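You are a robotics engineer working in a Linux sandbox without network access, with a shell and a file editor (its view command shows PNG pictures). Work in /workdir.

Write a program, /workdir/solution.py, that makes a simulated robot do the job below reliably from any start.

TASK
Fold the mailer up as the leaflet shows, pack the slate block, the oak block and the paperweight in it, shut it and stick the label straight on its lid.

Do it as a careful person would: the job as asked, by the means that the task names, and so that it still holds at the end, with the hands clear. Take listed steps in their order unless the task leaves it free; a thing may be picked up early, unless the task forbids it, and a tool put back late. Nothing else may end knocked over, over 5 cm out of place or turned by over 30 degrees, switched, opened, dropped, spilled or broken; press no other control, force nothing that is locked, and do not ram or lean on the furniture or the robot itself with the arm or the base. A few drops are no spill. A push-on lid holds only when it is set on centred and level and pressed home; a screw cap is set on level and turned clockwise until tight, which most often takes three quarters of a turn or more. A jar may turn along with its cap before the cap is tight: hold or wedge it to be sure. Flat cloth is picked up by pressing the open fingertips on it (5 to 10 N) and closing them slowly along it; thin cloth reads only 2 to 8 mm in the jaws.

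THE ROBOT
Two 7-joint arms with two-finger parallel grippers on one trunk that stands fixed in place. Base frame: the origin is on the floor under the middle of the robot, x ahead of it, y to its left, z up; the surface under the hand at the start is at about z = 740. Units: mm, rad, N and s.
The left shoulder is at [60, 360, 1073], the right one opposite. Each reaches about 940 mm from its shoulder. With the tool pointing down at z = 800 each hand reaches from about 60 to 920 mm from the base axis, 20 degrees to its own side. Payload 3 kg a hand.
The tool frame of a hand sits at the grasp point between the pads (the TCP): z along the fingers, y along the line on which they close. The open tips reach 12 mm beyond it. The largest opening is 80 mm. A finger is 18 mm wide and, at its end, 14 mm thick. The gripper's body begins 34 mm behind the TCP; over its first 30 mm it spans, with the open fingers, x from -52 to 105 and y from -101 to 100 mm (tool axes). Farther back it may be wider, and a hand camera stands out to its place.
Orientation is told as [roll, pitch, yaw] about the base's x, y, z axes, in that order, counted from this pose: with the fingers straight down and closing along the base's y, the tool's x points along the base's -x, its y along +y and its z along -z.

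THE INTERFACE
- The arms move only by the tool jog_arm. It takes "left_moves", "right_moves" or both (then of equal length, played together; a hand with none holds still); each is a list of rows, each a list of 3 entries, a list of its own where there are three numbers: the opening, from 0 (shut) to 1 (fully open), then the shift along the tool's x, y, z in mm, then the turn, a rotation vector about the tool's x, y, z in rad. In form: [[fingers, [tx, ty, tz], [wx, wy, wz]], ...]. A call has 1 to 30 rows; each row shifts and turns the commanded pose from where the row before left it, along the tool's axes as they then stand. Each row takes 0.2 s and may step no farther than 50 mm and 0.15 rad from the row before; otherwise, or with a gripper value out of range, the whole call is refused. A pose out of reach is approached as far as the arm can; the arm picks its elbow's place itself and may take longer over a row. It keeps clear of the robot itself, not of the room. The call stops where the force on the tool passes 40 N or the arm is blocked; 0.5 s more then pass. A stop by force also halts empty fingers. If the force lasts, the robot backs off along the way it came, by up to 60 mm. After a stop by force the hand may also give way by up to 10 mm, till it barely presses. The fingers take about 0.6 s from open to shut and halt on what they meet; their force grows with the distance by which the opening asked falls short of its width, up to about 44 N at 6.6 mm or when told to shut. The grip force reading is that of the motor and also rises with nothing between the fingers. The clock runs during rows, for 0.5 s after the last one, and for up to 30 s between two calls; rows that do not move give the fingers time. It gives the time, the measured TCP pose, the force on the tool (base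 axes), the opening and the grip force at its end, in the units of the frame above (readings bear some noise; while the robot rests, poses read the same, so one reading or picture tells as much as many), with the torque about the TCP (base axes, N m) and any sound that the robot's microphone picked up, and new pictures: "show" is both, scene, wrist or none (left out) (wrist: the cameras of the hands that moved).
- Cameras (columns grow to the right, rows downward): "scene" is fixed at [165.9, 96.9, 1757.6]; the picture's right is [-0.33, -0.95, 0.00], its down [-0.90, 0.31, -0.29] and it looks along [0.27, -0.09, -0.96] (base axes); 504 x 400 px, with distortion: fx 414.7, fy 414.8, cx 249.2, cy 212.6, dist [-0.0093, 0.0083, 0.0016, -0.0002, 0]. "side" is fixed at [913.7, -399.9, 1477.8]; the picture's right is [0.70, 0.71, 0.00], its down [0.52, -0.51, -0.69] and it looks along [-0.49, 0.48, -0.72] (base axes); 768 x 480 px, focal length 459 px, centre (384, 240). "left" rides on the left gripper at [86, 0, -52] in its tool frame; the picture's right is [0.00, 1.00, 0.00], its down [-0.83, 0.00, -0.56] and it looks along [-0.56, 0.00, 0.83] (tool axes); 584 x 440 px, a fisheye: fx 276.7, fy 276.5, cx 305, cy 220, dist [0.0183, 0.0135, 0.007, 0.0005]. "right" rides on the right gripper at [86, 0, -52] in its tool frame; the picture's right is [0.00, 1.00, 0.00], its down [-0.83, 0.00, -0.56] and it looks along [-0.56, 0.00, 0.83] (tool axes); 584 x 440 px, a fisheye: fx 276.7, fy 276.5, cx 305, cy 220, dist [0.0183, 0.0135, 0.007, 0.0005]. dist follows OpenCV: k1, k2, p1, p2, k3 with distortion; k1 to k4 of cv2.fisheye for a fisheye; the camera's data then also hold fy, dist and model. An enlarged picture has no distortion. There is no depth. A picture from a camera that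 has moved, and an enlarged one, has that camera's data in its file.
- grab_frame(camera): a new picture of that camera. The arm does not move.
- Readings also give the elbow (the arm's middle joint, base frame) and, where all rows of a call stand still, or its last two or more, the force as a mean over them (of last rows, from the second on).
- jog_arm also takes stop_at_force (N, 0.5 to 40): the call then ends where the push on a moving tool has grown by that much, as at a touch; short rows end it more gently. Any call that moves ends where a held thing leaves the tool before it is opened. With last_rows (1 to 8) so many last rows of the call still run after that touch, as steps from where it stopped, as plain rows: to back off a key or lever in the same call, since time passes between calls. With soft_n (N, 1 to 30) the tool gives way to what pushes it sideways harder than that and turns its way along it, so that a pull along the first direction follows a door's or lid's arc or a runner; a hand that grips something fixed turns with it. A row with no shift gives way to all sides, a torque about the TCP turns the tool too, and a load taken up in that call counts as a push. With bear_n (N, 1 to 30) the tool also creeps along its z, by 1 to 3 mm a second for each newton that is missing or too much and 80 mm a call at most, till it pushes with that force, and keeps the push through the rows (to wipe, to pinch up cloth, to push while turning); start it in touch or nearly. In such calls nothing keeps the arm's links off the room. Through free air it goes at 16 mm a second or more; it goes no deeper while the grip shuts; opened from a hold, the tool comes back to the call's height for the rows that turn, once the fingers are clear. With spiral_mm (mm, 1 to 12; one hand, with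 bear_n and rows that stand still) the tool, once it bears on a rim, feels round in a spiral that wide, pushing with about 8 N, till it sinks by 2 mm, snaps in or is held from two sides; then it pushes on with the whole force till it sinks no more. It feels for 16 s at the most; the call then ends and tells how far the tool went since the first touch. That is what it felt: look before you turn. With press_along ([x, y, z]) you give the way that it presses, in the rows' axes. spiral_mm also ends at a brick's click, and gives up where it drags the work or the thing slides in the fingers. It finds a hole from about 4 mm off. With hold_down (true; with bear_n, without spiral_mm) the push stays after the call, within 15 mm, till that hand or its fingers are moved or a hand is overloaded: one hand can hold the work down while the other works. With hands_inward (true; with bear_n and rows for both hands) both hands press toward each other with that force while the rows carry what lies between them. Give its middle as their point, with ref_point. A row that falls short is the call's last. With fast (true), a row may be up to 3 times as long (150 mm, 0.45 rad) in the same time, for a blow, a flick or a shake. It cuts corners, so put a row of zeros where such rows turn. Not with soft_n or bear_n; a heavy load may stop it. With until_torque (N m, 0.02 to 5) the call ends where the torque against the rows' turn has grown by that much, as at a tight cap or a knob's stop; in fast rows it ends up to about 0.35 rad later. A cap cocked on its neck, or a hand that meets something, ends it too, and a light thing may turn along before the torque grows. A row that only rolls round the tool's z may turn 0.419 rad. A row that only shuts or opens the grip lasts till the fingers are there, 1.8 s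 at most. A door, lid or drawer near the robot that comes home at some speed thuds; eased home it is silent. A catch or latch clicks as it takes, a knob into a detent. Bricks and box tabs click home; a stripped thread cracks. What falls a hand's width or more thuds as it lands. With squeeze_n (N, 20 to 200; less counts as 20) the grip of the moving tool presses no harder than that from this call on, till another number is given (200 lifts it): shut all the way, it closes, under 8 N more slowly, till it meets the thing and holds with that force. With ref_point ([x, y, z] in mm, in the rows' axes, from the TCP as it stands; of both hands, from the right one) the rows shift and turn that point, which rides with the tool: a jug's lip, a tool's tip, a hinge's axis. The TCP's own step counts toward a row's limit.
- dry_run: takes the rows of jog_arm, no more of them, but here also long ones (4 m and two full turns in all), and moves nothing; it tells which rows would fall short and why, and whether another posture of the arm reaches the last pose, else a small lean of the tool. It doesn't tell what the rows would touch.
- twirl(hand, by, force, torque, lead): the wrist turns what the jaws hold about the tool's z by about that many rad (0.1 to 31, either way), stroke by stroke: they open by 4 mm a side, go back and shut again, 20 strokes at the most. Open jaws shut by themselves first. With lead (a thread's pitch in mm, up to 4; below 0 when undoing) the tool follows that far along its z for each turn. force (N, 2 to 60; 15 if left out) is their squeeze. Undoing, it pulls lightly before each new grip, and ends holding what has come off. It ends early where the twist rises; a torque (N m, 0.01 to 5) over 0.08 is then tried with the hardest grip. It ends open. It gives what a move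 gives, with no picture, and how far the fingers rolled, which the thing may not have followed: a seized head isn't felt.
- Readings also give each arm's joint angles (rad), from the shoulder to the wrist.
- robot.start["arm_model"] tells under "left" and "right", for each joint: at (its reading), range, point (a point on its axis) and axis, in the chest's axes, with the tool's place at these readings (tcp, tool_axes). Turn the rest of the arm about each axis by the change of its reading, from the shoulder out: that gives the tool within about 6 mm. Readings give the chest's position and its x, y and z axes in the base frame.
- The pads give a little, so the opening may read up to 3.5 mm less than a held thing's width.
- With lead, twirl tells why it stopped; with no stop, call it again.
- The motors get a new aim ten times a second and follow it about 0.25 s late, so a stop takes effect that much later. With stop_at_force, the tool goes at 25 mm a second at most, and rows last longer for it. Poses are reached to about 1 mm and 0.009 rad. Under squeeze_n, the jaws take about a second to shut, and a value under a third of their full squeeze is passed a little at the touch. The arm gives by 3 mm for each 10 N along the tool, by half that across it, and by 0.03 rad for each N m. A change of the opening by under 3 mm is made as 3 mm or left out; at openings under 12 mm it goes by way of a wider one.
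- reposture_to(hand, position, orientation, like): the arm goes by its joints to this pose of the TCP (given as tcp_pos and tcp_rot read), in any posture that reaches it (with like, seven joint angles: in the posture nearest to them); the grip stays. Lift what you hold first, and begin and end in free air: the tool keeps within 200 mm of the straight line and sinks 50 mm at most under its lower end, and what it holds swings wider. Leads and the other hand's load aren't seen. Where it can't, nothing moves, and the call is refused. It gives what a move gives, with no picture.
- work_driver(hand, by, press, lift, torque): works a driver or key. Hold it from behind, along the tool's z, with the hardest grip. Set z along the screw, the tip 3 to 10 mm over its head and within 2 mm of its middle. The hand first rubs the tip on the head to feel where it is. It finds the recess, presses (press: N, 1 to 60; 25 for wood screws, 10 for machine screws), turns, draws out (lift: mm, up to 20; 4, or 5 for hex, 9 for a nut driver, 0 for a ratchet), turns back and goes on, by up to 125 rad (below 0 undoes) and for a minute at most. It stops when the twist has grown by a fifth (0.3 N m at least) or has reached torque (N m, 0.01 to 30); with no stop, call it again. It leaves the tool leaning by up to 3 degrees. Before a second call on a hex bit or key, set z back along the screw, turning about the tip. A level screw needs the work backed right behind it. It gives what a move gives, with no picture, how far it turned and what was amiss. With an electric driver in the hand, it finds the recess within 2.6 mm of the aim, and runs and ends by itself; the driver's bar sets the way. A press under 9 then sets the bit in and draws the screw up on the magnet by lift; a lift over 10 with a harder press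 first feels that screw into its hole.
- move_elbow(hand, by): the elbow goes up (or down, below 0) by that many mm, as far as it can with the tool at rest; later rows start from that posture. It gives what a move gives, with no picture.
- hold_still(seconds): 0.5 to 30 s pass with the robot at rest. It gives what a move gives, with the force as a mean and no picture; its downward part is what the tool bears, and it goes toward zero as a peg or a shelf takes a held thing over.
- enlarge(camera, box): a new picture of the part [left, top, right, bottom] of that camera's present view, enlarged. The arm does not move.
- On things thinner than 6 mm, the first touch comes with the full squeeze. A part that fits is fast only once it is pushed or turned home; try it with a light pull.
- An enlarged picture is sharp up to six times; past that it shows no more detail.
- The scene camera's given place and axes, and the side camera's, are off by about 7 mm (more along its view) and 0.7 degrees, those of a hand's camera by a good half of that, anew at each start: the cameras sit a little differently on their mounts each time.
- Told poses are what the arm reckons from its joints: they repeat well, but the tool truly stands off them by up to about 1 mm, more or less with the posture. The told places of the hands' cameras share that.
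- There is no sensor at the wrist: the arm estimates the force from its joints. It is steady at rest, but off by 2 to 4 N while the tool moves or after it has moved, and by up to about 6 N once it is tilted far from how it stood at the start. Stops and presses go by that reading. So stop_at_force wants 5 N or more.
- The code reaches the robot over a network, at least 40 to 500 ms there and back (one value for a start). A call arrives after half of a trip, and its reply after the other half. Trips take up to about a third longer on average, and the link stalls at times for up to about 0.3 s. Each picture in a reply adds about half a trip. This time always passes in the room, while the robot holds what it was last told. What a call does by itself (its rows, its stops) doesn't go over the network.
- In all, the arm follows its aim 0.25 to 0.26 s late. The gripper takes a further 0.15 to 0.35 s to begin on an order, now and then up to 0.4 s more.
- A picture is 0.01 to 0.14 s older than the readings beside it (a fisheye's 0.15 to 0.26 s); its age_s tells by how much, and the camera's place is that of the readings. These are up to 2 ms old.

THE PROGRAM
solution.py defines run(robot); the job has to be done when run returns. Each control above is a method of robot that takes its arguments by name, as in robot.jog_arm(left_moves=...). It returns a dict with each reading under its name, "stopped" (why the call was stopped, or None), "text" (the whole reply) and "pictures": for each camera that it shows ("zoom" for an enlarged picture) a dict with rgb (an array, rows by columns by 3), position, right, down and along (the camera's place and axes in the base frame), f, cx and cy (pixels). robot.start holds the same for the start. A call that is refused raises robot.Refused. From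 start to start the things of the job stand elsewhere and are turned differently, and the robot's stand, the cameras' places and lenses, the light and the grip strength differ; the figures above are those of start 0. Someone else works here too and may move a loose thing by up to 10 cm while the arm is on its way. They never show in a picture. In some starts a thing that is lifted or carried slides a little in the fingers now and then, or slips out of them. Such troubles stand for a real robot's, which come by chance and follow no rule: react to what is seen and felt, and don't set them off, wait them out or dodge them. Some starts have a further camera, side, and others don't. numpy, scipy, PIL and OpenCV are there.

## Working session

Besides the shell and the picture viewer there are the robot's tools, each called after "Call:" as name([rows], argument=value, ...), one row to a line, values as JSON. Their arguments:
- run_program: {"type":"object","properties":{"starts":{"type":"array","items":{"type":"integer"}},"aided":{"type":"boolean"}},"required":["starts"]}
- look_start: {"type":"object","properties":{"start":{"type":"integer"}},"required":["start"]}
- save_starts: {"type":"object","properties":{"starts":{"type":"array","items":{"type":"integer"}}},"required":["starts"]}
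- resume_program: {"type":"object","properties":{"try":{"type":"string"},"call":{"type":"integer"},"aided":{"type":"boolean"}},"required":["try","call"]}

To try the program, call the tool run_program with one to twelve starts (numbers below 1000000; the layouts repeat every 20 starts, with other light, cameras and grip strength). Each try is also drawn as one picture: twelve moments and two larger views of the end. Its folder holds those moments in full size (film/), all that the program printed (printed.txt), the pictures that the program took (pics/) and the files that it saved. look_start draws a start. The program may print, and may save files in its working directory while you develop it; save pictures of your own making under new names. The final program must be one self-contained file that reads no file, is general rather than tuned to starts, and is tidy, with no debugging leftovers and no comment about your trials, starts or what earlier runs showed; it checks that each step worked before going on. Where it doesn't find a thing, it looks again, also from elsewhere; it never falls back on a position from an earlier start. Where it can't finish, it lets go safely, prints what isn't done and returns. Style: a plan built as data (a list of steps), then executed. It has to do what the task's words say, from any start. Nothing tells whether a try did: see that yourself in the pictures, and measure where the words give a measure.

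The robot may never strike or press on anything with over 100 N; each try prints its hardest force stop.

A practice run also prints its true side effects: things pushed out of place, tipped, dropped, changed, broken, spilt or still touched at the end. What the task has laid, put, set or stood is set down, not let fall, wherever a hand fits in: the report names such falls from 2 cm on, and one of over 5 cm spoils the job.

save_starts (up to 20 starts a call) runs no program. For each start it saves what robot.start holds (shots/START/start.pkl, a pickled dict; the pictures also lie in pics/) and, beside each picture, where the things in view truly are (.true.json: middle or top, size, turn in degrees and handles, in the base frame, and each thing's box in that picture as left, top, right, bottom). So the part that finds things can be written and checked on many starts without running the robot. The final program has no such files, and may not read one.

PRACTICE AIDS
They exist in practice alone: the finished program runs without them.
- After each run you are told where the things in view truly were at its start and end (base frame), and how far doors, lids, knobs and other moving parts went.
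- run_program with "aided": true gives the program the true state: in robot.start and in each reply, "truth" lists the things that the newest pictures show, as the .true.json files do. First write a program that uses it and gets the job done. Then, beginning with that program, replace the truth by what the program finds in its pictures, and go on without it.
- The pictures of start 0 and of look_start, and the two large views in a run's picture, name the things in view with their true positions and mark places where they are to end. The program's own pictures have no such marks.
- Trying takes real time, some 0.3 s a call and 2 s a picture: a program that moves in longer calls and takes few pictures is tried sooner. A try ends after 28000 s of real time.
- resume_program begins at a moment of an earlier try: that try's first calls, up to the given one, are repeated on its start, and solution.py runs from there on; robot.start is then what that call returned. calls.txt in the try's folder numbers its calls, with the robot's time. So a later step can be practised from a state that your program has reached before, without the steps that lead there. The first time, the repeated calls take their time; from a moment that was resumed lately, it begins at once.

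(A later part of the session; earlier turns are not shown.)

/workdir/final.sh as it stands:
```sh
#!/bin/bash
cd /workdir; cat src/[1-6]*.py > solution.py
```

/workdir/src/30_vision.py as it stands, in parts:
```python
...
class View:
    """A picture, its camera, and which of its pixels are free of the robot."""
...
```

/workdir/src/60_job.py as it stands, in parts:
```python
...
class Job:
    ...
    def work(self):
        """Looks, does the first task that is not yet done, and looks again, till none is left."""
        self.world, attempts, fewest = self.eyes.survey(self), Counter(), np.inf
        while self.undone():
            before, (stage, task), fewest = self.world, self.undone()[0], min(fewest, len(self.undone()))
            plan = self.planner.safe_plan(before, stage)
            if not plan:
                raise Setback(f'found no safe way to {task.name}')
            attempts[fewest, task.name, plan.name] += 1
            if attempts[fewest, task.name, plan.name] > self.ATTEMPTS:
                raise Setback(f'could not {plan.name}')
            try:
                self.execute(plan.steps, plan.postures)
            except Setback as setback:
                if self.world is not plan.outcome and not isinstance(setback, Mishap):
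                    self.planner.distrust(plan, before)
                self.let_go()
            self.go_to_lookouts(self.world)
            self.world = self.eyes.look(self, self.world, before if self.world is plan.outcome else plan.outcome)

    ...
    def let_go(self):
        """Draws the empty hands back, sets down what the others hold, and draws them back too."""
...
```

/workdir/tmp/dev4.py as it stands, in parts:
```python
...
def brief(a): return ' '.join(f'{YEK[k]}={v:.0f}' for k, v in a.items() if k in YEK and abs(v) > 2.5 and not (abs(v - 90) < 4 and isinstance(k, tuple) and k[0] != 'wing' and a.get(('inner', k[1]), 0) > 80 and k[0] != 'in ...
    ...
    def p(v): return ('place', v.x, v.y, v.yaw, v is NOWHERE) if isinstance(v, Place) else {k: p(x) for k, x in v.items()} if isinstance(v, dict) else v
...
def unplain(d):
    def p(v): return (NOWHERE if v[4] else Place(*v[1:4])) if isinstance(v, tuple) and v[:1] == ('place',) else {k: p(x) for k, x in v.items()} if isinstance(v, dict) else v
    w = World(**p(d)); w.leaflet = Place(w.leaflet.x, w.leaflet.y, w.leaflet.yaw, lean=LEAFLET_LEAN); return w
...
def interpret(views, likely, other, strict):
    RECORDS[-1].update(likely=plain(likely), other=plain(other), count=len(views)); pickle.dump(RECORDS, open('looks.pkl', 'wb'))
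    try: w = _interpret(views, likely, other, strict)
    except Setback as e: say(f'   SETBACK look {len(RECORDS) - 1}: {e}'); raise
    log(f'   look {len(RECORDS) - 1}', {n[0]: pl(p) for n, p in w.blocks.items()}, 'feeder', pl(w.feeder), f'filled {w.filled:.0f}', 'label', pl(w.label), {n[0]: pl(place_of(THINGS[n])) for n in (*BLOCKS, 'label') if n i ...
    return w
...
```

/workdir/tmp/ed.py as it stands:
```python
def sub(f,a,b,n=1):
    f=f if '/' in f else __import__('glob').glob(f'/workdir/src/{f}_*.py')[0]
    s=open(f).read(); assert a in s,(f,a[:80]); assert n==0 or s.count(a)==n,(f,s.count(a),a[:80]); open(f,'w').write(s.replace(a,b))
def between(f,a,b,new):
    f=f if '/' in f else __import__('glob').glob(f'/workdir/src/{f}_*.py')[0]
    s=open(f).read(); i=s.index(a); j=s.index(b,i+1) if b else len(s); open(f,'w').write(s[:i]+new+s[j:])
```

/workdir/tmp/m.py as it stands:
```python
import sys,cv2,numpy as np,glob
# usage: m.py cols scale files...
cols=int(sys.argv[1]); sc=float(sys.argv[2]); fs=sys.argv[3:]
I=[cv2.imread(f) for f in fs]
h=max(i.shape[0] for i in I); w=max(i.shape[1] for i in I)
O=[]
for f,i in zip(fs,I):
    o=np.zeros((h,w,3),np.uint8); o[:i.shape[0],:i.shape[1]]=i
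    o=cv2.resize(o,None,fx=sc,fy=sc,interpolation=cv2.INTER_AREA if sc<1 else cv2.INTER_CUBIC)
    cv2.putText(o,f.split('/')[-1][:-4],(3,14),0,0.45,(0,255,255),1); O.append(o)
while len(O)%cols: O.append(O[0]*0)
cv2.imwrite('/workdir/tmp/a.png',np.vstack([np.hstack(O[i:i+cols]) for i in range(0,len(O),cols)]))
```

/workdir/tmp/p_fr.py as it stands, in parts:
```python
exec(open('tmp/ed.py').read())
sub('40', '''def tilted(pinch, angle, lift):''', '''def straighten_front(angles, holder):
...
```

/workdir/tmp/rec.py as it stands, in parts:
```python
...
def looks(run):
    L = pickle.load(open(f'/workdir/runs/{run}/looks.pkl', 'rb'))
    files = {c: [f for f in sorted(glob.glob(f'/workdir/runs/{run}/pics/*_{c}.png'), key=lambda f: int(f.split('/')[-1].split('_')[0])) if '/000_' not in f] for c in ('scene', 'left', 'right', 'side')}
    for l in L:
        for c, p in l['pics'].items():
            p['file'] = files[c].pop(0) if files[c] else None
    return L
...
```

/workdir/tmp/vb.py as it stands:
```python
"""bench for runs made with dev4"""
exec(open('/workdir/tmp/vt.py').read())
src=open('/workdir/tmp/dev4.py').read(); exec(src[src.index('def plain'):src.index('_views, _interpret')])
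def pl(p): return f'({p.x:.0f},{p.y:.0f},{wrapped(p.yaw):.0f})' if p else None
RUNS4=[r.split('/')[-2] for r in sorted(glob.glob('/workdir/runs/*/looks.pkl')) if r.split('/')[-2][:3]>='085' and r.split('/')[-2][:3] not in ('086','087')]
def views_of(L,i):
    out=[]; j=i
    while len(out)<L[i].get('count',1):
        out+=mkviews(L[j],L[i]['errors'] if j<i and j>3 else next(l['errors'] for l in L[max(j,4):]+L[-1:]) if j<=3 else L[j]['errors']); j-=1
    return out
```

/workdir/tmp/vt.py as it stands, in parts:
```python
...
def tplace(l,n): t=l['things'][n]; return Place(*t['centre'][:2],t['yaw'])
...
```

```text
truly, at the start (base frame, mm): mailer middle [356.0, 194.0, 741.0], turned -97.0 degrees; slate block middle [605.0, -1.0, 748.0], turned -135.0 degrees; mailer inside top [360.0, 193.0, 743.0], turned -97.0 degrees; oak block middle [422.0, -135.0, 748.0], turned 94.0 degrees; paperweight middle [514.0, -164.0, 749.0], turned 42.0 degrees; label middle [448.0, 459.0, 815.0], turned -52.0 degrees; mailer right lid wing middle [509.0, 67.0, 741.0], turned to 0.0 degrees (shut 90.0, open 0.0); mailer right back ear middle [425.0, 71.0, 741.0], turned to 0.0 degrees (shut 90.0, open 0.0); mailer leaflet middle [775.0, 90.0, 873.0], turned -96.0 degrees; mailer tuck flap middle [602.0, 162.0, 741.0], turned to -0.0 degrees (shut 90.0, open 0.0); mailer lid middle [523.0, 172.0, 741.0], turned to -0.0 degrees (shut 90.0, open 0.0); mailer right inner wall middle [331.0, -4.0, 741.0], turned to -0.0 degrees (shut 90.0, open 0.0); mailer right wall top middle [336.0, 31.0, 741.0], turned to -0.0 degrees (shut 90.0, open 0.0); mailer right outer wall middle [340.0, 68.0, 741.0], turned to -0.0 degrees (shut 90.0, open 0.0); mailer left back ear middle [453.0,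 295.0, 741.0], turned to 0.0 degrees (shut 90.0, open 0.0); lamp plug middle [640.0, -360.0, 932.0], turned 0.0 degrees
truly, at the end (base frame, mm): mailer middle [490.0, 71.0, 741.0], turned -90.0 degrees; slate block middle [483.0, 122.0, 751.0], turned 0.0 degrees; mailer inside top [494.0, 71.0, 743.0], turned -90.0 degrees; oak block middle [482.0, 83.0, 751.0], turned 180.0 degrees; paperweight middle [484.0, 35.0, 752.0], turned 0.0 degrees; label middle [448.0, 459.0, 815.0], turned -52.0 degrees; silver polish tin lid middle [505.0, -400.0, 879.0], turned -90.0 degrees; silver polish tin middle [505.0, -400.0, 870.0], turned -90.0 degrees; polishing cloth middle [335.0, -404.0, 861.0], its own corners [[236.0, -297.0, 861.0], [225.0, -491.0, 861.0], [422.0, -504.0, 862.0], [433.0, -310.0, 862.0]], 100% lying open; lamp plug middle [640.0, -360.0, 932.0], turned 0.0 degrees; mailer left lid wing middle [542.0, 178.0, 858.0], turned to 0.1 degrees (shut 90.0, open 0.0); mailer tuck flap middle [522.0, 71.0, 928.0], turned to 48.3 degrees (shut 90.0, open 0.0); mailer left wall top middle [489.0, 161.0, 808.0], turned to 93.2 degrees (shut 90.0, open 0.0); battery middle [383.0, -561.0, 891.0], turned -90.0 degrees; mailer left front ear middle [460.0, 161.0, 774.0], turned to 89.4 degrees (shut 90.0, open 0.0); mailer left outer wall middle [489.0, 165.0, 775.0], turned to 89.6 degrees (shut 90.0, open 0.0)
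truly, parts that move: mailer right lid wing turns from 90 (shut) to 0 (open) degrees: 0 at the start, -1.4 to 0.2 on the way, -1.1 at the end; mailer right back ear turns from 90 (shut) to 0 (open) degrees: 0 at the start, -1.2 to 146.2 on the way, 89.4 at the end; mailer tuck flap turns from 90 (shut) to 0 (open) degrees: -0 at the start, -0.5 to 84.3 on the way, 48.3 at the end; mailer lid turns from 90 (shut) to 0 (open) degrees: -0 at the start, -5.2 to 13.5 on the way, -0.3 at the end; mailer right inner wall turns from 90 (shut) to 0 (open) degrees: -0 at the start, -0 to 109.4 on the way, 91 at the end; mailer right wall top turns from 90 (shut) to 0 (open) degrees: -0 at the start, -0 to 90.4 on the way, 88.4 at the end; mailer right outer wall turns from 90 (shut) to 0 (open) degrees: -0 at the start, -0 to 90.4 on the way, 89.6 at the end; mailer left back ear turns from 90 (shut) to 0 (open) degrees: 0 at the start, -5.6 to 161 on the way, 89.8 at the end
ion.py", line 1163, in look
    views = views or self.views()
                     ~~~~~~~~~~^^
  File "solution.py", line 1124, in views
    views.append(View(camera, self.arms.last['pictures'][camera], np.vstack([balls[hand] for hand in HANDS if hand != camera]),
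                 ~~~~^^^^^^^^^^^^^^^^^^^^^^^^^^^^^^^^^^^^^^^^^^^^^^^^^^^^^^^^^^^^^^^^^^^^^^^^^^^^^^^^^^^^^^^^^^^^^^^^^^^^^^^^^^
                      self.arms.width(camera) if camera in HANDS else 0, self.errors[camera]))
                      ^^^^^^^^^^^^^^^^^^^^^^^^^^^^^^^^^^^^^^^^^^^^^^^^^^^^^^^^^^^^^^^^^^^^^^^
  File "solution.py", line 692, in __init__
    self.find_clues()
    ~~~~~~~~~~~~~~~^^
  File "solution.py", line 732, in find_clues
    linear = (self.rgb + 8) / np.float32(self.table_white() + 8)
                                         ~~~~~~~~~~~~~~~~^^
  File "solution.py", line 728, in table_white
    return np.median(colours[colours[:, 0] >= np.percentile(colours[:, 0], 55)], 0)
                                              ~~~~~~~~~~~~~^^^^^^^^^^^^^^^^^^^
    return _quantile_unchecked(
        a, q, axis, out, overwrite_input, method, keepdims, weights)
    return _ureduce(a,
                    func=_quantile_ureduce_func,
    ...<5 lines>...
                    overwrite_input=overwrite_input,
                    method=method)
    r = func(a, **kwargs)
    result = _quantile(arr,
                       quantiles=q,
    ...<2 lines>...
                       out=out,
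                       weights=wgt)
    slices_having_nans = np.isnan(arr[-1, ...])
                                  ~~~^^^^^^^^^
IndexError: index -1 is out of bounds for axis 0 with size 0

start 350: the program ran to its end; ended at 1279 s after 626 calls; force stops 0; side effects: none; picture: runs/123_start350/film.png
truly, at the start (base frame, mm): mailer middle [387.0, 94.0, 741.0], turned -128.0 degrees; slate block middle [683.0, -136.0, 748.0], turned 97.0 degrees; mailer inside top [390.0, 92.0, 743.0], turned -128.0 degrees; oak block middle [537.0, -265.0, 748.0], turned 153.0 degrees; paperweight middle [552.0, -171.0, 749.0], turned 69.0 degrees; label middle [622.0, 342.0, 815.0], turned -64.0 degrees; lamp plug middle [690.0, -460.0, 932.0], turned 0.0 degrees; silver polish tin lid middle [555.0, -500.0, 879.0], turned -90.0 degrees; mailer left inner wall middle [509.0, 252.0, 741.0], turned to -0.0 degrees (shut 90.0, open 0.0); mailer left wall top middle [487.0, 223.0, 741.0], turned to -0.0 degrees (shut 90.0, open 0.0); silver polish tin middle [555.0, -500.0, 870.0], turned -90.0 degrees; mailer left outer wall middle [464.0, 194.0, 741.0], turned to -0.0 degrees (shut 90.0, open 0.0); mailer left back ear middle [522.0, 132.0, 741.0], turned to 0.0 degrees (shut 90.0, open 0.0); mailer left front ear middle [390.0, 234.0, 741.0], turned to -0.0 degrees (shut 90.0, open 0.0); label feeder middle [658.0, 359.0, 777.0], turned -64.0 degrees; polishing cloth middle [385.0, -504.0, 861.0], its own corners [[286.0, -397.0, 861.0], [275.0, -591.0, 861.0], [472.0, -604.0, 862.0], [483.0, -410.0, 862.0]], 100% lying open
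truly, at the end (base frame, mm): mailer middle [535.0, 61.0, 741.0], turned -88.0 degrees; slate block middle [527.0, 114.0, 751.0], turned -177.0 degrees; mailer inside top [539.0, 61.0, 743.0], turned -88.0 degrees; oak block middle [528.0, 75.0, 751.0], turned -177.0 degrees; paperweight middle [532.0, 26.0, 752.0], turned 2.0 degrees; label middle [535.0, 45.0, 808.0], turned -87.0 degrees; polishing cloth middle [385.0, -504.0, 861.0], its own corners [[286.0, -397.0, 861.0], [275.0, -591.0, 861.0], [472.0, -604.0, 862.0], [483.0, -410.0, 862.0]], 100% lying open; silver polish tin lid middle [555.0, -500.0, 879.0], turned -90.0 degrees; silver polish tin middle [555.0, -500.0, 870.0], turned -90.0 degrees; mailer left wall top middle [532.0, 151.0, 808.0], turned to 91.8 degrees (shut 90.0, open 0.0); lamp plug middle [690.0, -460.0, 932.0], turned 0.0 degrees; mailer left front ear middle [502.0, 150.0, 774.0], turned to 89.5 degrees (shut 90.0, open 0.0); mailer left outer wall middle [531.0, 155.0, 775.0], turned to 89.6 degrees (shut 90.0, open 0.0); mailer left lid wing middle [534.0, 144.0, 782.0], turned to 88.1 degrees (shut 90.0, open 0.0); mailer left inner wall middle [532.0, 148.0, 776.0], turned to 88.6 degrees (shut 90.0, open 0.0); mailer left back ear middle [560.0, 152.0, 773.0], turned to 89.5 degrees (shut 90.0, open 0.0)
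truly, parts that move: mailer left inner wall turns from 90 (shut) to 0 (open) degrees: -0 at the start, -0 to 109.7 on the way, 88.6 at the end; mailer left wall top turns from 90 (shut) to 0 (open) degrees: -0 at the start, -0 to 99 on the way, 91.8 at the end; mailer left outer wall turns from 90 (shut) to 0 (open) degrees: -0 at the start, -0.7 to 90.5 on the way, 89.6 at the end; mailer left back ear turns from 90 (shut) to 0 (open) degrees: 0 at the start, -1.1 to 160.9 on the way, 89.5 at the end; mailer left front ear turns from 90 (shut) to 0 (open) degrees: -0 at the start, -9.4 to 161 on the way, 89.5 at the end; mailer right lid wing turns from 90 (shut) to 0 (open) degrees: 0 at the start, -1.4 to 90.8 on the way, 88.1 at the end; mailer right back ear turns from 90 (shut) to 0 (open) degrees: 0 at the start, -6.4 to 149 on the way, 89.5 at the end; mailer tuck flap turns from 90 (shut) to 0 (open) degrees: -0 at the start, -0.3 to 123.3 on the way, 88.1 at the end

start 351: the program ran to its end; ended at 1454 s after 777 calls; force stops 0; side effects: none; picture: runs/123_start351/film.png
truly, at the start (base frame, mm): mailer middle [350.0, 243.0, 741.0], turned -115.0 degrees; slate block middle [422.0, -46.0, 748.0], turned -8.0 degrees; mailer inside top [354.0, 242.0, 743.0], turned -115.0 degrees; oak block middle [520.0, -85.0, 748.0], turned -6.0 degrees; paperweight middle [509.0, 26.0, 749.0], turned -40.0 degrees; label middle [536.0, 454.0, 815.0], turned -116.0 degrees; mailer tuck flap middle [576.0, 140.0, 741.0], turned to -0.0 degrees (shut 90.0, open 0.0); mailer right lid wing middle [459.0, 77.0, 741.0], turned to 0.0 degrees (shut 90.0, open 0.0); mailer lid middle [504.0, 173.0, 741.0], turned to -0.0 degrees (shut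 90.0, open 0.0); label feeder middle [573.0, 437.0, 777.0], turned -116.0 degrees; mailer leaflet middle [887.0, 98.0, 873.0], turned -99.0 degrees; mailer right back ear middle [379.0, 106.0, 741.0], turned to 0.0 degrees (shut 90.0, open 0.0); mailer left inner wall middle [434.0, 425.0, 741.0], turned to -0.0 degrees (shut 90.0, open 0.0); mailer left wall top middle [419.0, 392.0, 741.0], turned to -0.0 degrees (shut 90.0, open 0.0); mailer left lid wing middle [548.0, 270.0, 741.0], turned to 0.0 degrees (shut 90.0, open 0.0); mailer back wall middle [428.0, 208.0, 741.0], turned to -0.0 degrees (shut 90.0, open 0.0)
truly, at the end (base frame, mm): mailer middle [453.0, 133.0, 741.0], turned -86.0 degrees; slate block middle [442.0, 185.0, 751.0], turned 5.0 degrees; mailer inside top [457.0, 133.0, 743.0], turned -86.0 degrees; oak block middle [448.0, 145.0, 751.0], turned -175.0 degrees; paperweight middle [451.0, 97.0, 752.0], turned 5.0 degrees; label middle [450.0, 118.0, 808.0], turned -86.0 degrees; silver polish tin lid middle [505.0, -400.0, 879.0], turned -90.0 degrees; silver polish tin middle [505.0, -400.0, 870.0], turned -90.0 degrees; polishing cloth middle [335.0, -404.0, 861.0], its own corners [[236.0, -297.0, 861.0], [225.0, -491.0, 861.0], [422.0, -504.0, 862.0], [433.0, -310.0, 862.0]], 100% lying open; lamp plug middle [640.0, -360.0, 932.0], turned 0.0 degrees; mailer left wall top middle [446.0, 223.0, 808.0], turned to 93.4 degrees (shut 90.0, open 0.0); mailer left lid wing middle [448.0, 216.0, 782.0], turned to 88.9 degrees (shut 90.0, open 0.0); mailer left outer wall middle [445.0, 226.0, 775.0], turned to 89.6 degrees (shut 90.0, open 0.0); mailer left inner wall middle [446.0, 219.0, 775.0], turned to 86.1 degrees (shut 90.0, open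 0.0); mailer left front ear middle [417.0, 221.0, 774.0], turned to 89.5 degrees (shut 90.0, open 0.0); mailer left back ear middle [474.0, 225.0, 773.0], turned to 89.5 degrees (shut 90.0, open 0.0)
truly, parts that move: mailer tuck flap turns from 90 (shut) to 0 (open) degrees: -0 at the start, -0.3 to 114.4 on the way, 88.1 at the end; mailer right lid wing turns from 90 (shut) to 0 (open) degrees: 0 at the start, -7.5 to 92.7 on the way, 88.1 at the end; mailer lid turns from 90 (shut) to 0 (open) degrees: -0 at the start, -5 to 91.5 on the way, 91.5 at the end; mailer right back ear turns from 90 (shut) to 0 (open) degrees: 0 at the start, -5.3 to 147.6 on the way, 89.5 at the end; mailer left inner wall turns from 90 (shut) to 0 (open) degrees: -0 at the start, -0.1 to 109.7 on the way, 86.1 at the end; mailer left wall top turns from 90 (shut) to 0 (open) degrees: -0 at the start, -0.1 to 99.1 on the way, 93.4 at the end; mailer left lid wing turns from 90 (shut) to 0 (open) degrees: 0 at the start, -1.3 to 90.1 on the way, 88.9 at the end; mailer back wall turns from 90 (shut) to 0 (open) degrees: -0 at the start, -0.2 to 91.1 on the way, 91.1 at the end
```

```bash
cd /workdir; ls runs/123_start349/pics | grep png | tail -8 | tr '\n' ' '; python3 tmp/m.py 3 1 $(ls runs/123_start349/pics/*.png | tail -6); tail -22 runs/123_start349/calls.txt | tr '\n' ';'; sed -n 672,760p solution.py; head -c 1500 runs/123_start349/printed.txt
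```

```text
598_right.png 603_scene.png 604_left.png 605_right.png 610_scene.png 611_left.png 612_right.png 636_scene.png 570 1175.2 s jog_arm;571 1176.9 s jog_arm;572 1178.3 s jog_arm;573 1180.6 s reposture_to;574 1182.5 s jog_arm;575 1184.0 s jog_arm;576 1185.7 s jog_arm;577 1189.4 s jog_arm;578 1196.1 s hold_still;579 1197.8 s jog_arm;580 1199.4 s jog_arm;581 1200.9 s jog_arm;582 1202.2 s jog_arm;583 1203.6 s jog_arm;584 1204.7 s jog_arm;585 1206.6 s reposture_to;586 1208.4 s reposture_to;587 1209.7 s jog_arm;588 1211.5 s jog_arm;589 1213.8 s reposture_to;590 1215.3 s jog_arm;591 1215.4 s grab_frame;
class View:
    """A picture, its camera, and which of its pixels are free of the robot."""

    def __init__(self, camera, picture, balls, opening, error):
        self.camera, self.rgb = camera, np.float32(picture['rgb'])
        self.told = vec(*picture['position']), np.array([picture[axis] for axis in ('right', 'down', 'along')]).T
        self.focal, self.centre = vec(picture['f'], picture.get('fy', picture['f'])), vec(picture['cx'], picture['cy'])
        self.fisheye = 'fish' in str(picture.get('model'))
        self.dist = np.zeros(5) if picture.get('dist') is None else vec(*picture['dist'])
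        self.correct(error)
        self.free = np.ones(self.rgb.shape[:2], np.uint8)
        if camera in HANDS:
            down, right = np.indices(self.free.shape) - self.centre[::-1, None, None]
            self.free[(down > 165) | (down > 66) & (abs(right) > 1.1 * opening) | (np.hypot(down, right) > 290)] = 0
        for ball, pixel in zip(balls, self.project(balls[:, :3])):
            ray = ball[:3] - self.position
            if ray @ self.axes[:, 2] > 40:
                depth = .8 * np.linalg.norm(ray) if self.fisheye else ray @ self.axes[:, 2]
                cv2.circle(self.free, tuple(map(int, pixel)), int(self.focal[0] * (ball[3] + 16) / depth), 0, -1)
        self.find_clues()

    def correct(self, error):
        """`error` is the camera's shift (mm) and turn (degrees) from its told place, in its own axes."""
        position, axes = self.told
        self.position, self.axes = position + axes @ error[:3], axes @ Rotation.from_rotvec(error[3:], degrees=True).as_matrix()

    def project(self, points):
        """The pixels of these points; far outside the picture for those that lie behind the camera."""
        local = (np.asarray(points) - self.position) @ self.axes
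        plane, k = local[..., :2] / np.maximum(local[..., 2:], 1e-3), self.dist
        squared = (plane ** 2).sum(-1, keepdims=True) + 1e-12
        if self.fisheye:
            angle = np.arctan(np.sqrt(squared))
            plane = plane * angle * np.polyval([*k[::-1], 1], angle ** 2) / np.sqrt(squared)
        else:
            tangential, near = vec(k[3], k[2]), np.minimum(squared, 1.2)
            plane = plane * (np.polyval([k[4], k[1], k[0], 1], near) + 2 * np.clip(plane @ tangential, -1, 1)[..., None]) + near * tangential
        return np.clip(plane * self.focal + self.centre, -2000, 2000)

    def pixel_size(self, points):
        return np.linalg.norm(points - self.position, axis=-1) / self.focal[0]

    def sample(self, image, points, outside=0.):
        return at_pixels(image, self.project(points), outside)

    def where_free(self, image, points):
        """The image's values at these points, and NaN where they are hidden."""
        return self.sample(np.where(self.free.reshape(self.free.shape + (1,) * (image.ndim - 2)), image, np.nan), points, np.nan)

    def table_white(self):
        """The colour of the brighter part of the table's middle or, where that is out of sight, of the picture."""
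        colours = self.where_free(self.rgb, level_grid(np.arange(460, 760, 8.), np.arange(-240, 520, 8.), 0)).reshape(-1, 3)
        colours = colours[np.isfinite(colours[:, 0])]
        if len(colours) < 400:
            colours = self.rgb[self.free > 0]
        return np.median(colours[colours[:, 0] >= np.percentile(colours[:, 0], 55)], 0)

    def find_clues(self):
        """Scales the colours so that the table is white, and works out the signs of the things."""
        linear = (self.rgb + 8) / np.float32(self.table_white() + 8)
        red, green, blue = cv2.split(linear)
        grey, size = linear.mean(2), 1.3 * (self.position[2] - TABLE) / self.focal[0]
        self.greenness, warmth = np.log(green / np.maximum(red, blue)), np.log(red / blue)
        is_green, is_warm, shade = ramp(self.greenness, .06, .2), ramp(closed(warmth, 8 / size), .15, .36), -np.log(grey)
        lit = np.log(closed(cv2.blur(grey, (5, 5)), 85 / size))
        self.pattern, self.pallor = closed(warmth, 14 / size) - warmth, np.where(is_green < .3, np.log(blue), np.nan)
        self.clues = {'green': Clue(is_green, green - np.maximum(red, blue), .03),
                      'warm': Clue(is_warm * (1 - is_green), closed(red - blue, 8 / size), .08),
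                      'dark': Clue(ramp(closed((shade + lit) * (1 - is_green), 8 / size), .22, .5) * (1 - is_warm),
                                   closed(-grey, 8 / size), .08),
                      'black': Clue(ramp(shade, .45, .8) * (1 - is_green), -grey, .08),
                      'white': Clue(1 - ramp(shade, .3, .6), closed(grey, 5 / size), .1)}


# For each pixel: how likely it shows a thing, a value that falls across the thing's outline, and the least fall that counts.
Clue = namedtuple('Clue', 'likely value least')


def at_pixels(image, pixels, outside=0.):
    grid = np.float32(pixels if pixels.ndim == 3 else pixels[None])
    values = cv2.remap(np.float32(image), grid, None, cv2.INTER_LINEAR, borderValue=(outside,) * 3)
    return values if pixels.ndim == 3 else values[0]


# ================================================================ fitting shapes to pictures

class Shape:
    """Flat faces on parts that are hinged to each other. Its state is x, y, yaw and the angle of each hinge."""
Traceback (most recent call last):
  File "solution.py", line 2239, in run
    job.work()
    ~~~~~~~~^^
  File "solution.py", line 2117, in work
    self.world = self.eyes.look(self, self.world, before if self.world is plan.outcome else plan.outcome)
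                 ~~~~~~~~~~~~~~^^^^^^^^^^^^^^^^^^^^^^^^^^^^^^^^^^^^^^^^^^^^^^^^^^^^^^^^^^^^^^^^^^^^^^^^^^
  File "solution.py", line 1163, in look
    views = views or self.views()
                     ~~~~~~~~~~^^
  File "solution.py", line 1124, in views
    views.append(View(camera, self.arms.last['pictures'][camera], np.vstack([balls[hand] for hand in HANDS if hand != camera]),
                 ~~~~^^^^^^^^^^^^^^^^^^^^^^^^^^^^^^^^^^^^^^^^^^^^^^^^^^^^^^^^^^^^^^^^^^^^^^^^^^^^^^^^^^^^^^^^^^^^^^^^^^^^^^^^^^
  File "solution.py", line 692, in __init__
    self.find_clues()
    ~~~~~~~~~~~~~~~^^
  File "solution.py", line 732, in find_clues
    linear = (self.rgb + 8) / np.float32(self.table_white() + 8)
                                         ~~~~~~~~~~~~~~~~^^
  File "solution.py", line 728, in table_white
    return np.median(co
```

View /workdir/tmp/a.png

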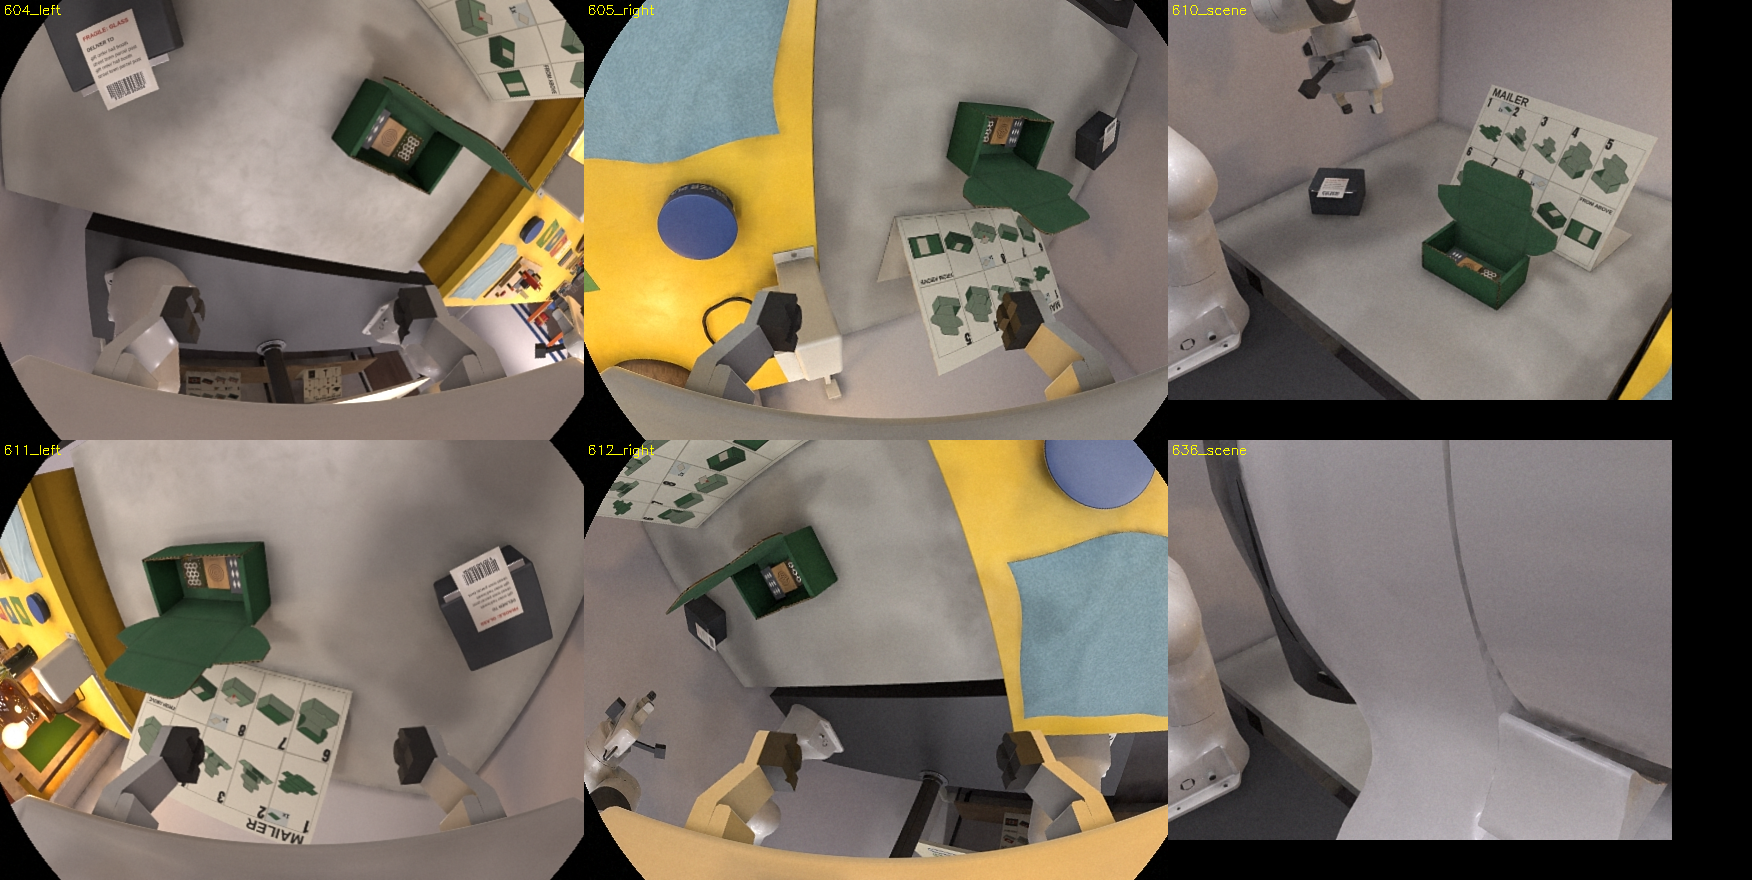

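```bash
cd /workdir && export OMP_NUM_THREADS=1 && head -c 120 runs/123_start349/pics/636_scene.json; echo; python3 - <<'EOF'
exec(open('tmp/ed.py').read())
sub('30', "            colours = self.rgb[self.free > 0]\n", "            colours = self.rgb[self.free == self.free.max()]\n")
sub('60', "    except Setback as setback:\n        job.let_go()\n        print(f'Stopped: {setback}.", "    except Exception as reason:\n        job.let_go()\n        print(f'Stopped: {reason}.")
EOF
sed -n '/^class Shape/,$p' src/30_vision.py; cat > tmp/v349.py <<'EOF'
exec(open('/workdir/tmp/vb.py').read())
import warnings
_fc = View.find_clues
def fc(self):
    if self.camera == 'scene': self.free[:] = 0
    _fc(self)
View.find_clues = fc
L = rec.looks('113_start249')
for i, l in enumerate(L):
    if 'likely' not in l or i < 4 or not all(p['file'] for p in l['pics'].values()): continue
    a, b = unplain(l['likely']), unplain(l['other'])
    try: w = interpret(views_of(L, i), a, b, True)
    except Setback as e: print(i, e); continue
    print(i, pl(w.mailer), pl(tplace(l, 'mailer')) if 'mailer' in l['things'] else '', brief(w.angles), '|', brief(a.angles), len(w.blocks), pl(w.label), flush=True)
EOF
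timeout 100 python3 tmp/v349.py 2>&1 | cut -c1-200
```

```text
{"position": [-131.7, -326.9, 1386.2], "right": [0.6655, -0.7464, 0.0], "down": [-0.4162, -0.3711, -0.8301], "along": [0
class Shape:
    """Flat faces on parts that are hinged to each other. Its state is x, y, yaw and the angle of each hinge."""

    def __init__(self, clue, faces, hinges=(), spacing=10):
        """faces: (part, corners anticlockwise as seen from outside); hinges: (parent part, pivot, axis) for the parts after the first."""
        outlines = [along_outline(corners, spacing) for _, corners in faces]
        counts = np.array([len(outline) for outline in outlines])
        self.clue, self.hinges, self.local = clue, hinges, np.vstack(outlines)
        self.part, self.face = np.repeat([part for part, _ in faces], counts), np.repeat(np.arange(len(faces)), counts)
        self.faces = np.split(np.arange(counts.sum()), np.cumsum(counts)[:-1])
        self.next = np.concatenate([np.roll(indices, -1) for indices in self.faces])
        self.axes = np.array([Z] + [axis for _, _, axis in hinges])

    def points(self, state):
        turns = Rotation.from_rotvec(self.axes * state[2:, None], degrees=True).as_matrix()
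        R, t = [turns[0]], [vec(*state[:2], TABLE)]
        for (parent, pivot, _), turn in zip(self.hinges, turns[1:]):
            R.append(R[parent] @ turn)
            t.append(t[parent] + R[parent] @ pivot - R[-1] @ pivot)
        return np.einsum('nij,nj->ni', np.array(R)[self.part], self.local) + np.array(t)[self.part]

    def draw(self, view, points):
        """The silhouette, the pixels of the points, and which of them are on faces turned to the camera."""
        pixels, mask = view.project(points), np.zeros_like(view.free)
        after = pixels[self.next]
        facing = np.bincount(self.face, pixels[:, 1] * after[:, 0] - pixels[:, 0] * after[:, 1]) > 0
        for face in np.flatnonzero(facing):
            cv2.fillPoly(mask, [np.int32(8 * pixels[self.faces[face]])], 1, shift=3)
        return mask, pixels, facing[self.face]

    def matcher(self, views):
        """A function of the state: by how much area (mm²) the silhouettes cover the thing rather than anything else."""
        weights = [(2 * view.clues[self.clue].likely - 1) * view.free for view in views]

        def match(state):
            points, area = self.points(state), 0.
            for view, weight in zip(views, weights):
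                mask = self.draw(view, points)[0]
                area += cv2.mean(weight, mask)[0] * cv2.countNonZero(mask) * view.pixel_size(vec(*state[:2], TABLE)) ** 2
            return area
        return match

    def sureness(self, views, state):
        """The share of the silhouette that shows the thing, times the share of its outline that lies on edges, in the two
        best of the views in which neither the robot nor the mailer hides it."""
        shares = []
        for view in views:
            mask, (found, _, _, tested) = self.draw(view, self.points(state))[0] * view.free, self.edges(view, state, 2)
            if tested > 4 and (self.clue == 'green' or cv2.mean(view.clues['green'].likely, mask)[0] < .3):
                shares.append(cv2.mean(view.clues[self.clue].likely, mask)[0] * len(found) / (tested + 4))
        return np.mean(sorted(shares)[-2:] or 0)

    def edges(self, view, state, reach):
        """Looks across the silhouette, up to `reach` mm: for which points an edge is found, at which pixels,
        its normals, and how many points were in sight."""
        points, clue = self.points(state), view.clues[self.clue]
        mask, pixels, facing = self.draw(view, points)
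        middle, along = (pixels + pixels[self.next]) / 2, pixels[self.next] - pixels
        length = np.linalg.norm(along, axis=1, keepdims=True) + 1e-9
        normal = along[:, ::-1] * (-1, 1) / length
        span = max(2., reach / view.pixel_size(vec(*state[:2], TABLE)))
        steps = np.arange(-span - 1.5, span + 1.6, .5)
        across = middle[:, None] + normal[:, None] * steps[:, None]
        covered = at_pixels(mask, across)
        found = np.flatnonzero(facing & (length[:, 0] > 1.5) & (at_pixels(view.free, across).min(1) > .99)
                               & (covered[:, (steps > 2) & (steps < 6)].max(1) < .5) & (covered[:, (steps < -1) & (steps > -3)].min(1) > .5))
        if not len(found):
            return found, middle[found], normal[found], 0
        profile = sum(at_pixels(clue.value, across[found] + shift * along[found, None]) for shift in (-.33, 0, .33)) / 3
        falls, places = profile[:, :-6] - profile[:, 6:], steps[3:-3]
        peak = np.argmax(falls * (1 - .5 * (places / span) ** 2), 1)
        near = np.maximum(falls - falls[np.arange(len(found)), peak, None] / 2, 0) * (abs(places - places[peak, None]) < 2.1)
        offset, sharp = near @ places / (near.sum(1) + 1e-9), falls[np.arange(len(found)), peak] > clue.least
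        return found[sharp], (middle[found] + normal[found] * offset[:, None])[sharp], normal[found[sharp]], len(found)

    def fit(self, views, state, expected, spread, reaches=(9, 5, 3), cameras=None):
        """The state whose outline lies best on the edges in the pictures, with `spread` as the doubt about the expected one.
        `cameras` holds the cameras' errors if those are to be fitted too."""
        def misses(unknowns):
            points = self.points(unknowns[:len(state)])
            middles, out = (points + points[self.next]) / 2, [(unknowns - prior) / doubt]
            for view, (found, pixels, normals, _) in zip(views, edges):
                if cameras:
                    cameras[view.camera] = unknowns[len(state):].reshape(-1, 6)[CAMERAS.index(view.camera)]
                    view.correct(cameras[view.camera])
                miss = ((view.project(middles[found]) - pixels) * normals).sum(1)
                out.append(np.sign(miss) * np.sqrt(np.log1p(miss ** 2)) / 1.2)
            return np.concatenate(out)

        unknowns, prior, doubt = state, expected, spread
        if cameras:
            unknowns, prior = np.concatenate([state, *[cameras[camera] for camera in CAMERAS]]), np.r_[expected, np.zeros(18)]
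            doubt = np.r_[spread, np.repeat([6, .6, 3, .3, 3, .3], 3)]
        for reach in reaches:
            edges = [self.edges(view, unknowns[:len(state)], reach) for view in views]
            unknowns = unknowns + least_squares(lambda change: misses(unknowns + change), 0 * unknowns, x_scale='jac', max_nfev=8, ftol=1e-3).x
            misses(unknowns)
        return unknowns[:len(state)]


def without(views, *things):
    """These views with the things, each a shape and its place, blotted out."""
    views = [copy(view) for view in views]
    for view, (shape, place) in product(views, things):
        view.free = view.free * (cv2.dilate(shape.draw(view, shape.points(state_of(place)))[0], np.ones((7, 7), np.uint8)) == 0)
    return views


def climb(match, state, steps):
    """Tries steps {index: size} up and down, then shorter ones, for as long as the match gets better."""
    best = match(state)
    for share in (1, .35, .12):
        for _ in range(8):
            before = best
            for (index, size), sign in product(steps.items(), (1, -1)):
                other = state + sign * share * size * (np.arange(len(state)) == index)
                value = match(other)
                if value > best:
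                    state, best = other, value
            if best == before:
                break
    return best, state


def best_of(results):
    return max(results, key=lambda result: result[0])


def box_shape(clue, lower, upper):
    foot = rectangle(*np.subtract(upper, lower)[:2]) + np.add(lower, upper)[:2] / 2
    sides = [[(*a, lower[2]), (*b, lower[2]), (*b, upper[2]), (*a, upper[2])] for a, b in zip(foot, np.roll(foot, -1, 0))]
    return Shape(clue, [(0, corners) for corners in [[(*corner, upper[2]) for corner in foot], *sides]], spacing=8)


def mailer_shape():
    names, faces = list(PANELS), []
    for part, (_, _, _, outline) in enumerate(PANELS.values()):
        corners = outline if cv2.contourArea(np.float32(outline), True) > 0 else outline[::-1]
        faces += [(part, [(*corner, BOARD) for corner in corners]), (part, [(*corner, 0) for corner in corners[::-1]])]
    return Shape('green', faces, [(names.index(parent), vec(*point, BOARD / 2), axis) for parent, point, axis, _ in list(PANELS.values())[1:]])


def resting_folds():
    """The hinges that move together, by their places in the state, and the angles at which they may come to rest."""
    flap = [(outer, *rolled) for outer in range(0, 61, 10) for rolled in ((0, 0), (24, 30), (48, 62))] + [(90, 70, 105), (90, 90, 90)]
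    flaps = [[3 + HINGES.index((panel, end)) for panel in ('outer', 'rim', 'inner')] for end in (1, -1)]
    single = np.setdiff1d(3 + np.arange(len(HINGES)), flaps)
    return [(indices, flap) for indices in flaps] + [([index], range(0, 111, 10)) for index in single]


def state_of(place, angles=None):
    return vec(place.x, place.y, place.yaw, *[angles[name] for name in HINGES if angles])


HINGES = list(PANELS)[1:]
MAILER = mailer_shape()
BLOCK_SHAPES = {name: box_shape('dark' if name == 'slate block' else 'warm', *block_box(name, None)[1:]) for name in BLOCKS}
FEEDER = box_shape('black', (-60, -18, 0), (60, 100, FEEDER_TOP))
LABEL, LID_LABEL = (Shape('white', [(0, np.c_[rectangle(LABEL_WIDTH, LABEL_LENGTH), np.full(4, z)])], spacing=6) for z in (FEEDER_TOP, 69))
LEAFLET = Shape('green', [(0, [rot(X, -LEAFLET_LEAN) @ (x, 0, z) for x, z in rectangle(420, 310) + (0, 150)])], spacing=30)


4 (357,195,-97) (357,194,-97) F=15 | F=14 3 None
5 (400,193,-87) (399,193,-87) F=51 | F=15 3 None
6 (401,193,-86) (400,192,-86) F=82 | F=82 3 None
8 (401,192,-86) (400,192,-86) F=82 | F=82 3 None
10 (401,192,-86) (400,192,-86) F=82 | F=82 3 None
11 (370,96,-90) (370,96,-90) F=82 | F=82 3 None
12 (365,99,-90) (364,97,-90) F=82 B=80 L=8 | F=82 B=78 3 None
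13 (473,140,-102) (473,140,-102) F=82 B=76 L=6 | F=82 B=79 L=7 3 None
14 (473,140,-101) (473,140,-101) F=82 B=64 L=5 rFe=87 rBe=87 | F=82 B=64 L=6 rFe=87 rBe=87 3 None
16 (473,140,-102) (473,140,-101) F=82 B=64 L=4 rFe=87 rBe=87 | F=82 B=64 L=4 rFe=87 rBe=87 3 None
17 (475,140,-78) (474,140,-78) F=82 B=66 L=3 rFe=87 rBe=87 | F=82 B=65 L=4 rFe=87 rBe=87 3 None
18 (476,141,-78) (475,140,-78) F=82 B=67 rFe=87 rBe=87 rO=40 | F=82 B=66 L=3 rFe=87 rBe=87 rO=38 3 None
19 (473,141,-78) (472,140,-78) F=89 B=89 rI=90 | F=89 B=89 rI=90 3 None
20 (461,101,-78) (460,100,-78) F=89 B=89 rI=90 | F=89 B=89 rI=90 3 None
21 (462,100,-78) (461,100,-78) F=89 B=89 rI=90 lFe=87 lBe=87 | F=89 B=89 rI=90 lFe=87 lBe=87 3 None
22 (463,100,-78) (461,100,-78) F=89 B=89 rI=90 lFe=87 lBe=87 lO=39 | F=89 B=89 rI=90 lFe=87 lBe=87 lO=38 3 None
23 (463,100,-79) (462,100,-78) F=89 B=89 rI=90 lI=90 | F=89 B=89 rI=90 lI=90 3 None
24 the slate block is not to be seen
26 the slate block is not to be seen
28 the oak block is not to be seen
30 the paperweight is not to be seen
31 (489,70,-90) (489,71,-90) F=89 B=89 K=50 rI=90 lI=90 | F=89 B=89 K=42 rI=90 lI=90 0 None
32 (490,72,-90) (491,71,-90) F=89 B=89 L=39 K=36 rI=90 lI=90 | F=89 B=89 L=35 K=36 rI=90 lI=90 0 None
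33 (489,70,-90) (489,70,-90) F=89 B=89 L=27 K=44 rI=90 lI=90 lLw=31 | F=89 B=89 L=28 K=45 rI=90 lI=90 lLw=34 0 None
34 (490,70,-91) (490,70,-91) F=89 B=89 L=25 K=46 rI=90 rLw=34 lI=90 lLw=35 | F=89 B=89 L=26 K=45 rI=90 rLw=34 lI=90 lLw=35 0 None
35 (483,70,-90) (483,70,-90) F=89 B=89 L=41 K=43 rI=90 rLw=88 lI=90 lLw=88 | F=89 B=89 L=39 K=40 rI=90 rLw=88 lI=90 lLw=88 0 None
36 (471,71,-85) (471,71,-85) F=89 B=89 L=91 K=90 rI=90 rLw=88 lI=90 lLw=88 | F=89 B=89 L=91 K=90 rI=90 rLw=88 lI=90 lLw=88 0 None
40 (470,70,-86) (469,70,-86) F=89 B=89 L=91 K=90 rI=90 rLw=88 lI=90 lLw=88 | F=89 B=89 L=91 K=90 rI=90 rLw=88 lI=90 lLw=88 0 (472,60,-86)
```

```bash
cd /workdir && ./final.sh; cp -r src old/src_v15; cp solution.py old/solution_v15.py; diff old/solution_v14.py solution.py; python3 -c "import solution; print(solution.run)"; grep -niE "#.*(trial|layout|run [0-9]|practice|todo|debug)" solution.py
```

```text
727c727
<             colours = self.rgb[self.free > 0]
---
>             colours = self.rgb[self.free == self.free.max()]
2240c2240
<     except Setback as setback:
---
>     except Exception as reason:
2242c2242
<         print(f'Stopped: {setback}. Not done:', ', '.join(task.name for _, task in job.undone()))
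---
>         print(f'Stopped: {reason}. Not done:', ', '.join(task.name for _, task in job.undone()))
<function run at 0x7f7a82235d00>
```

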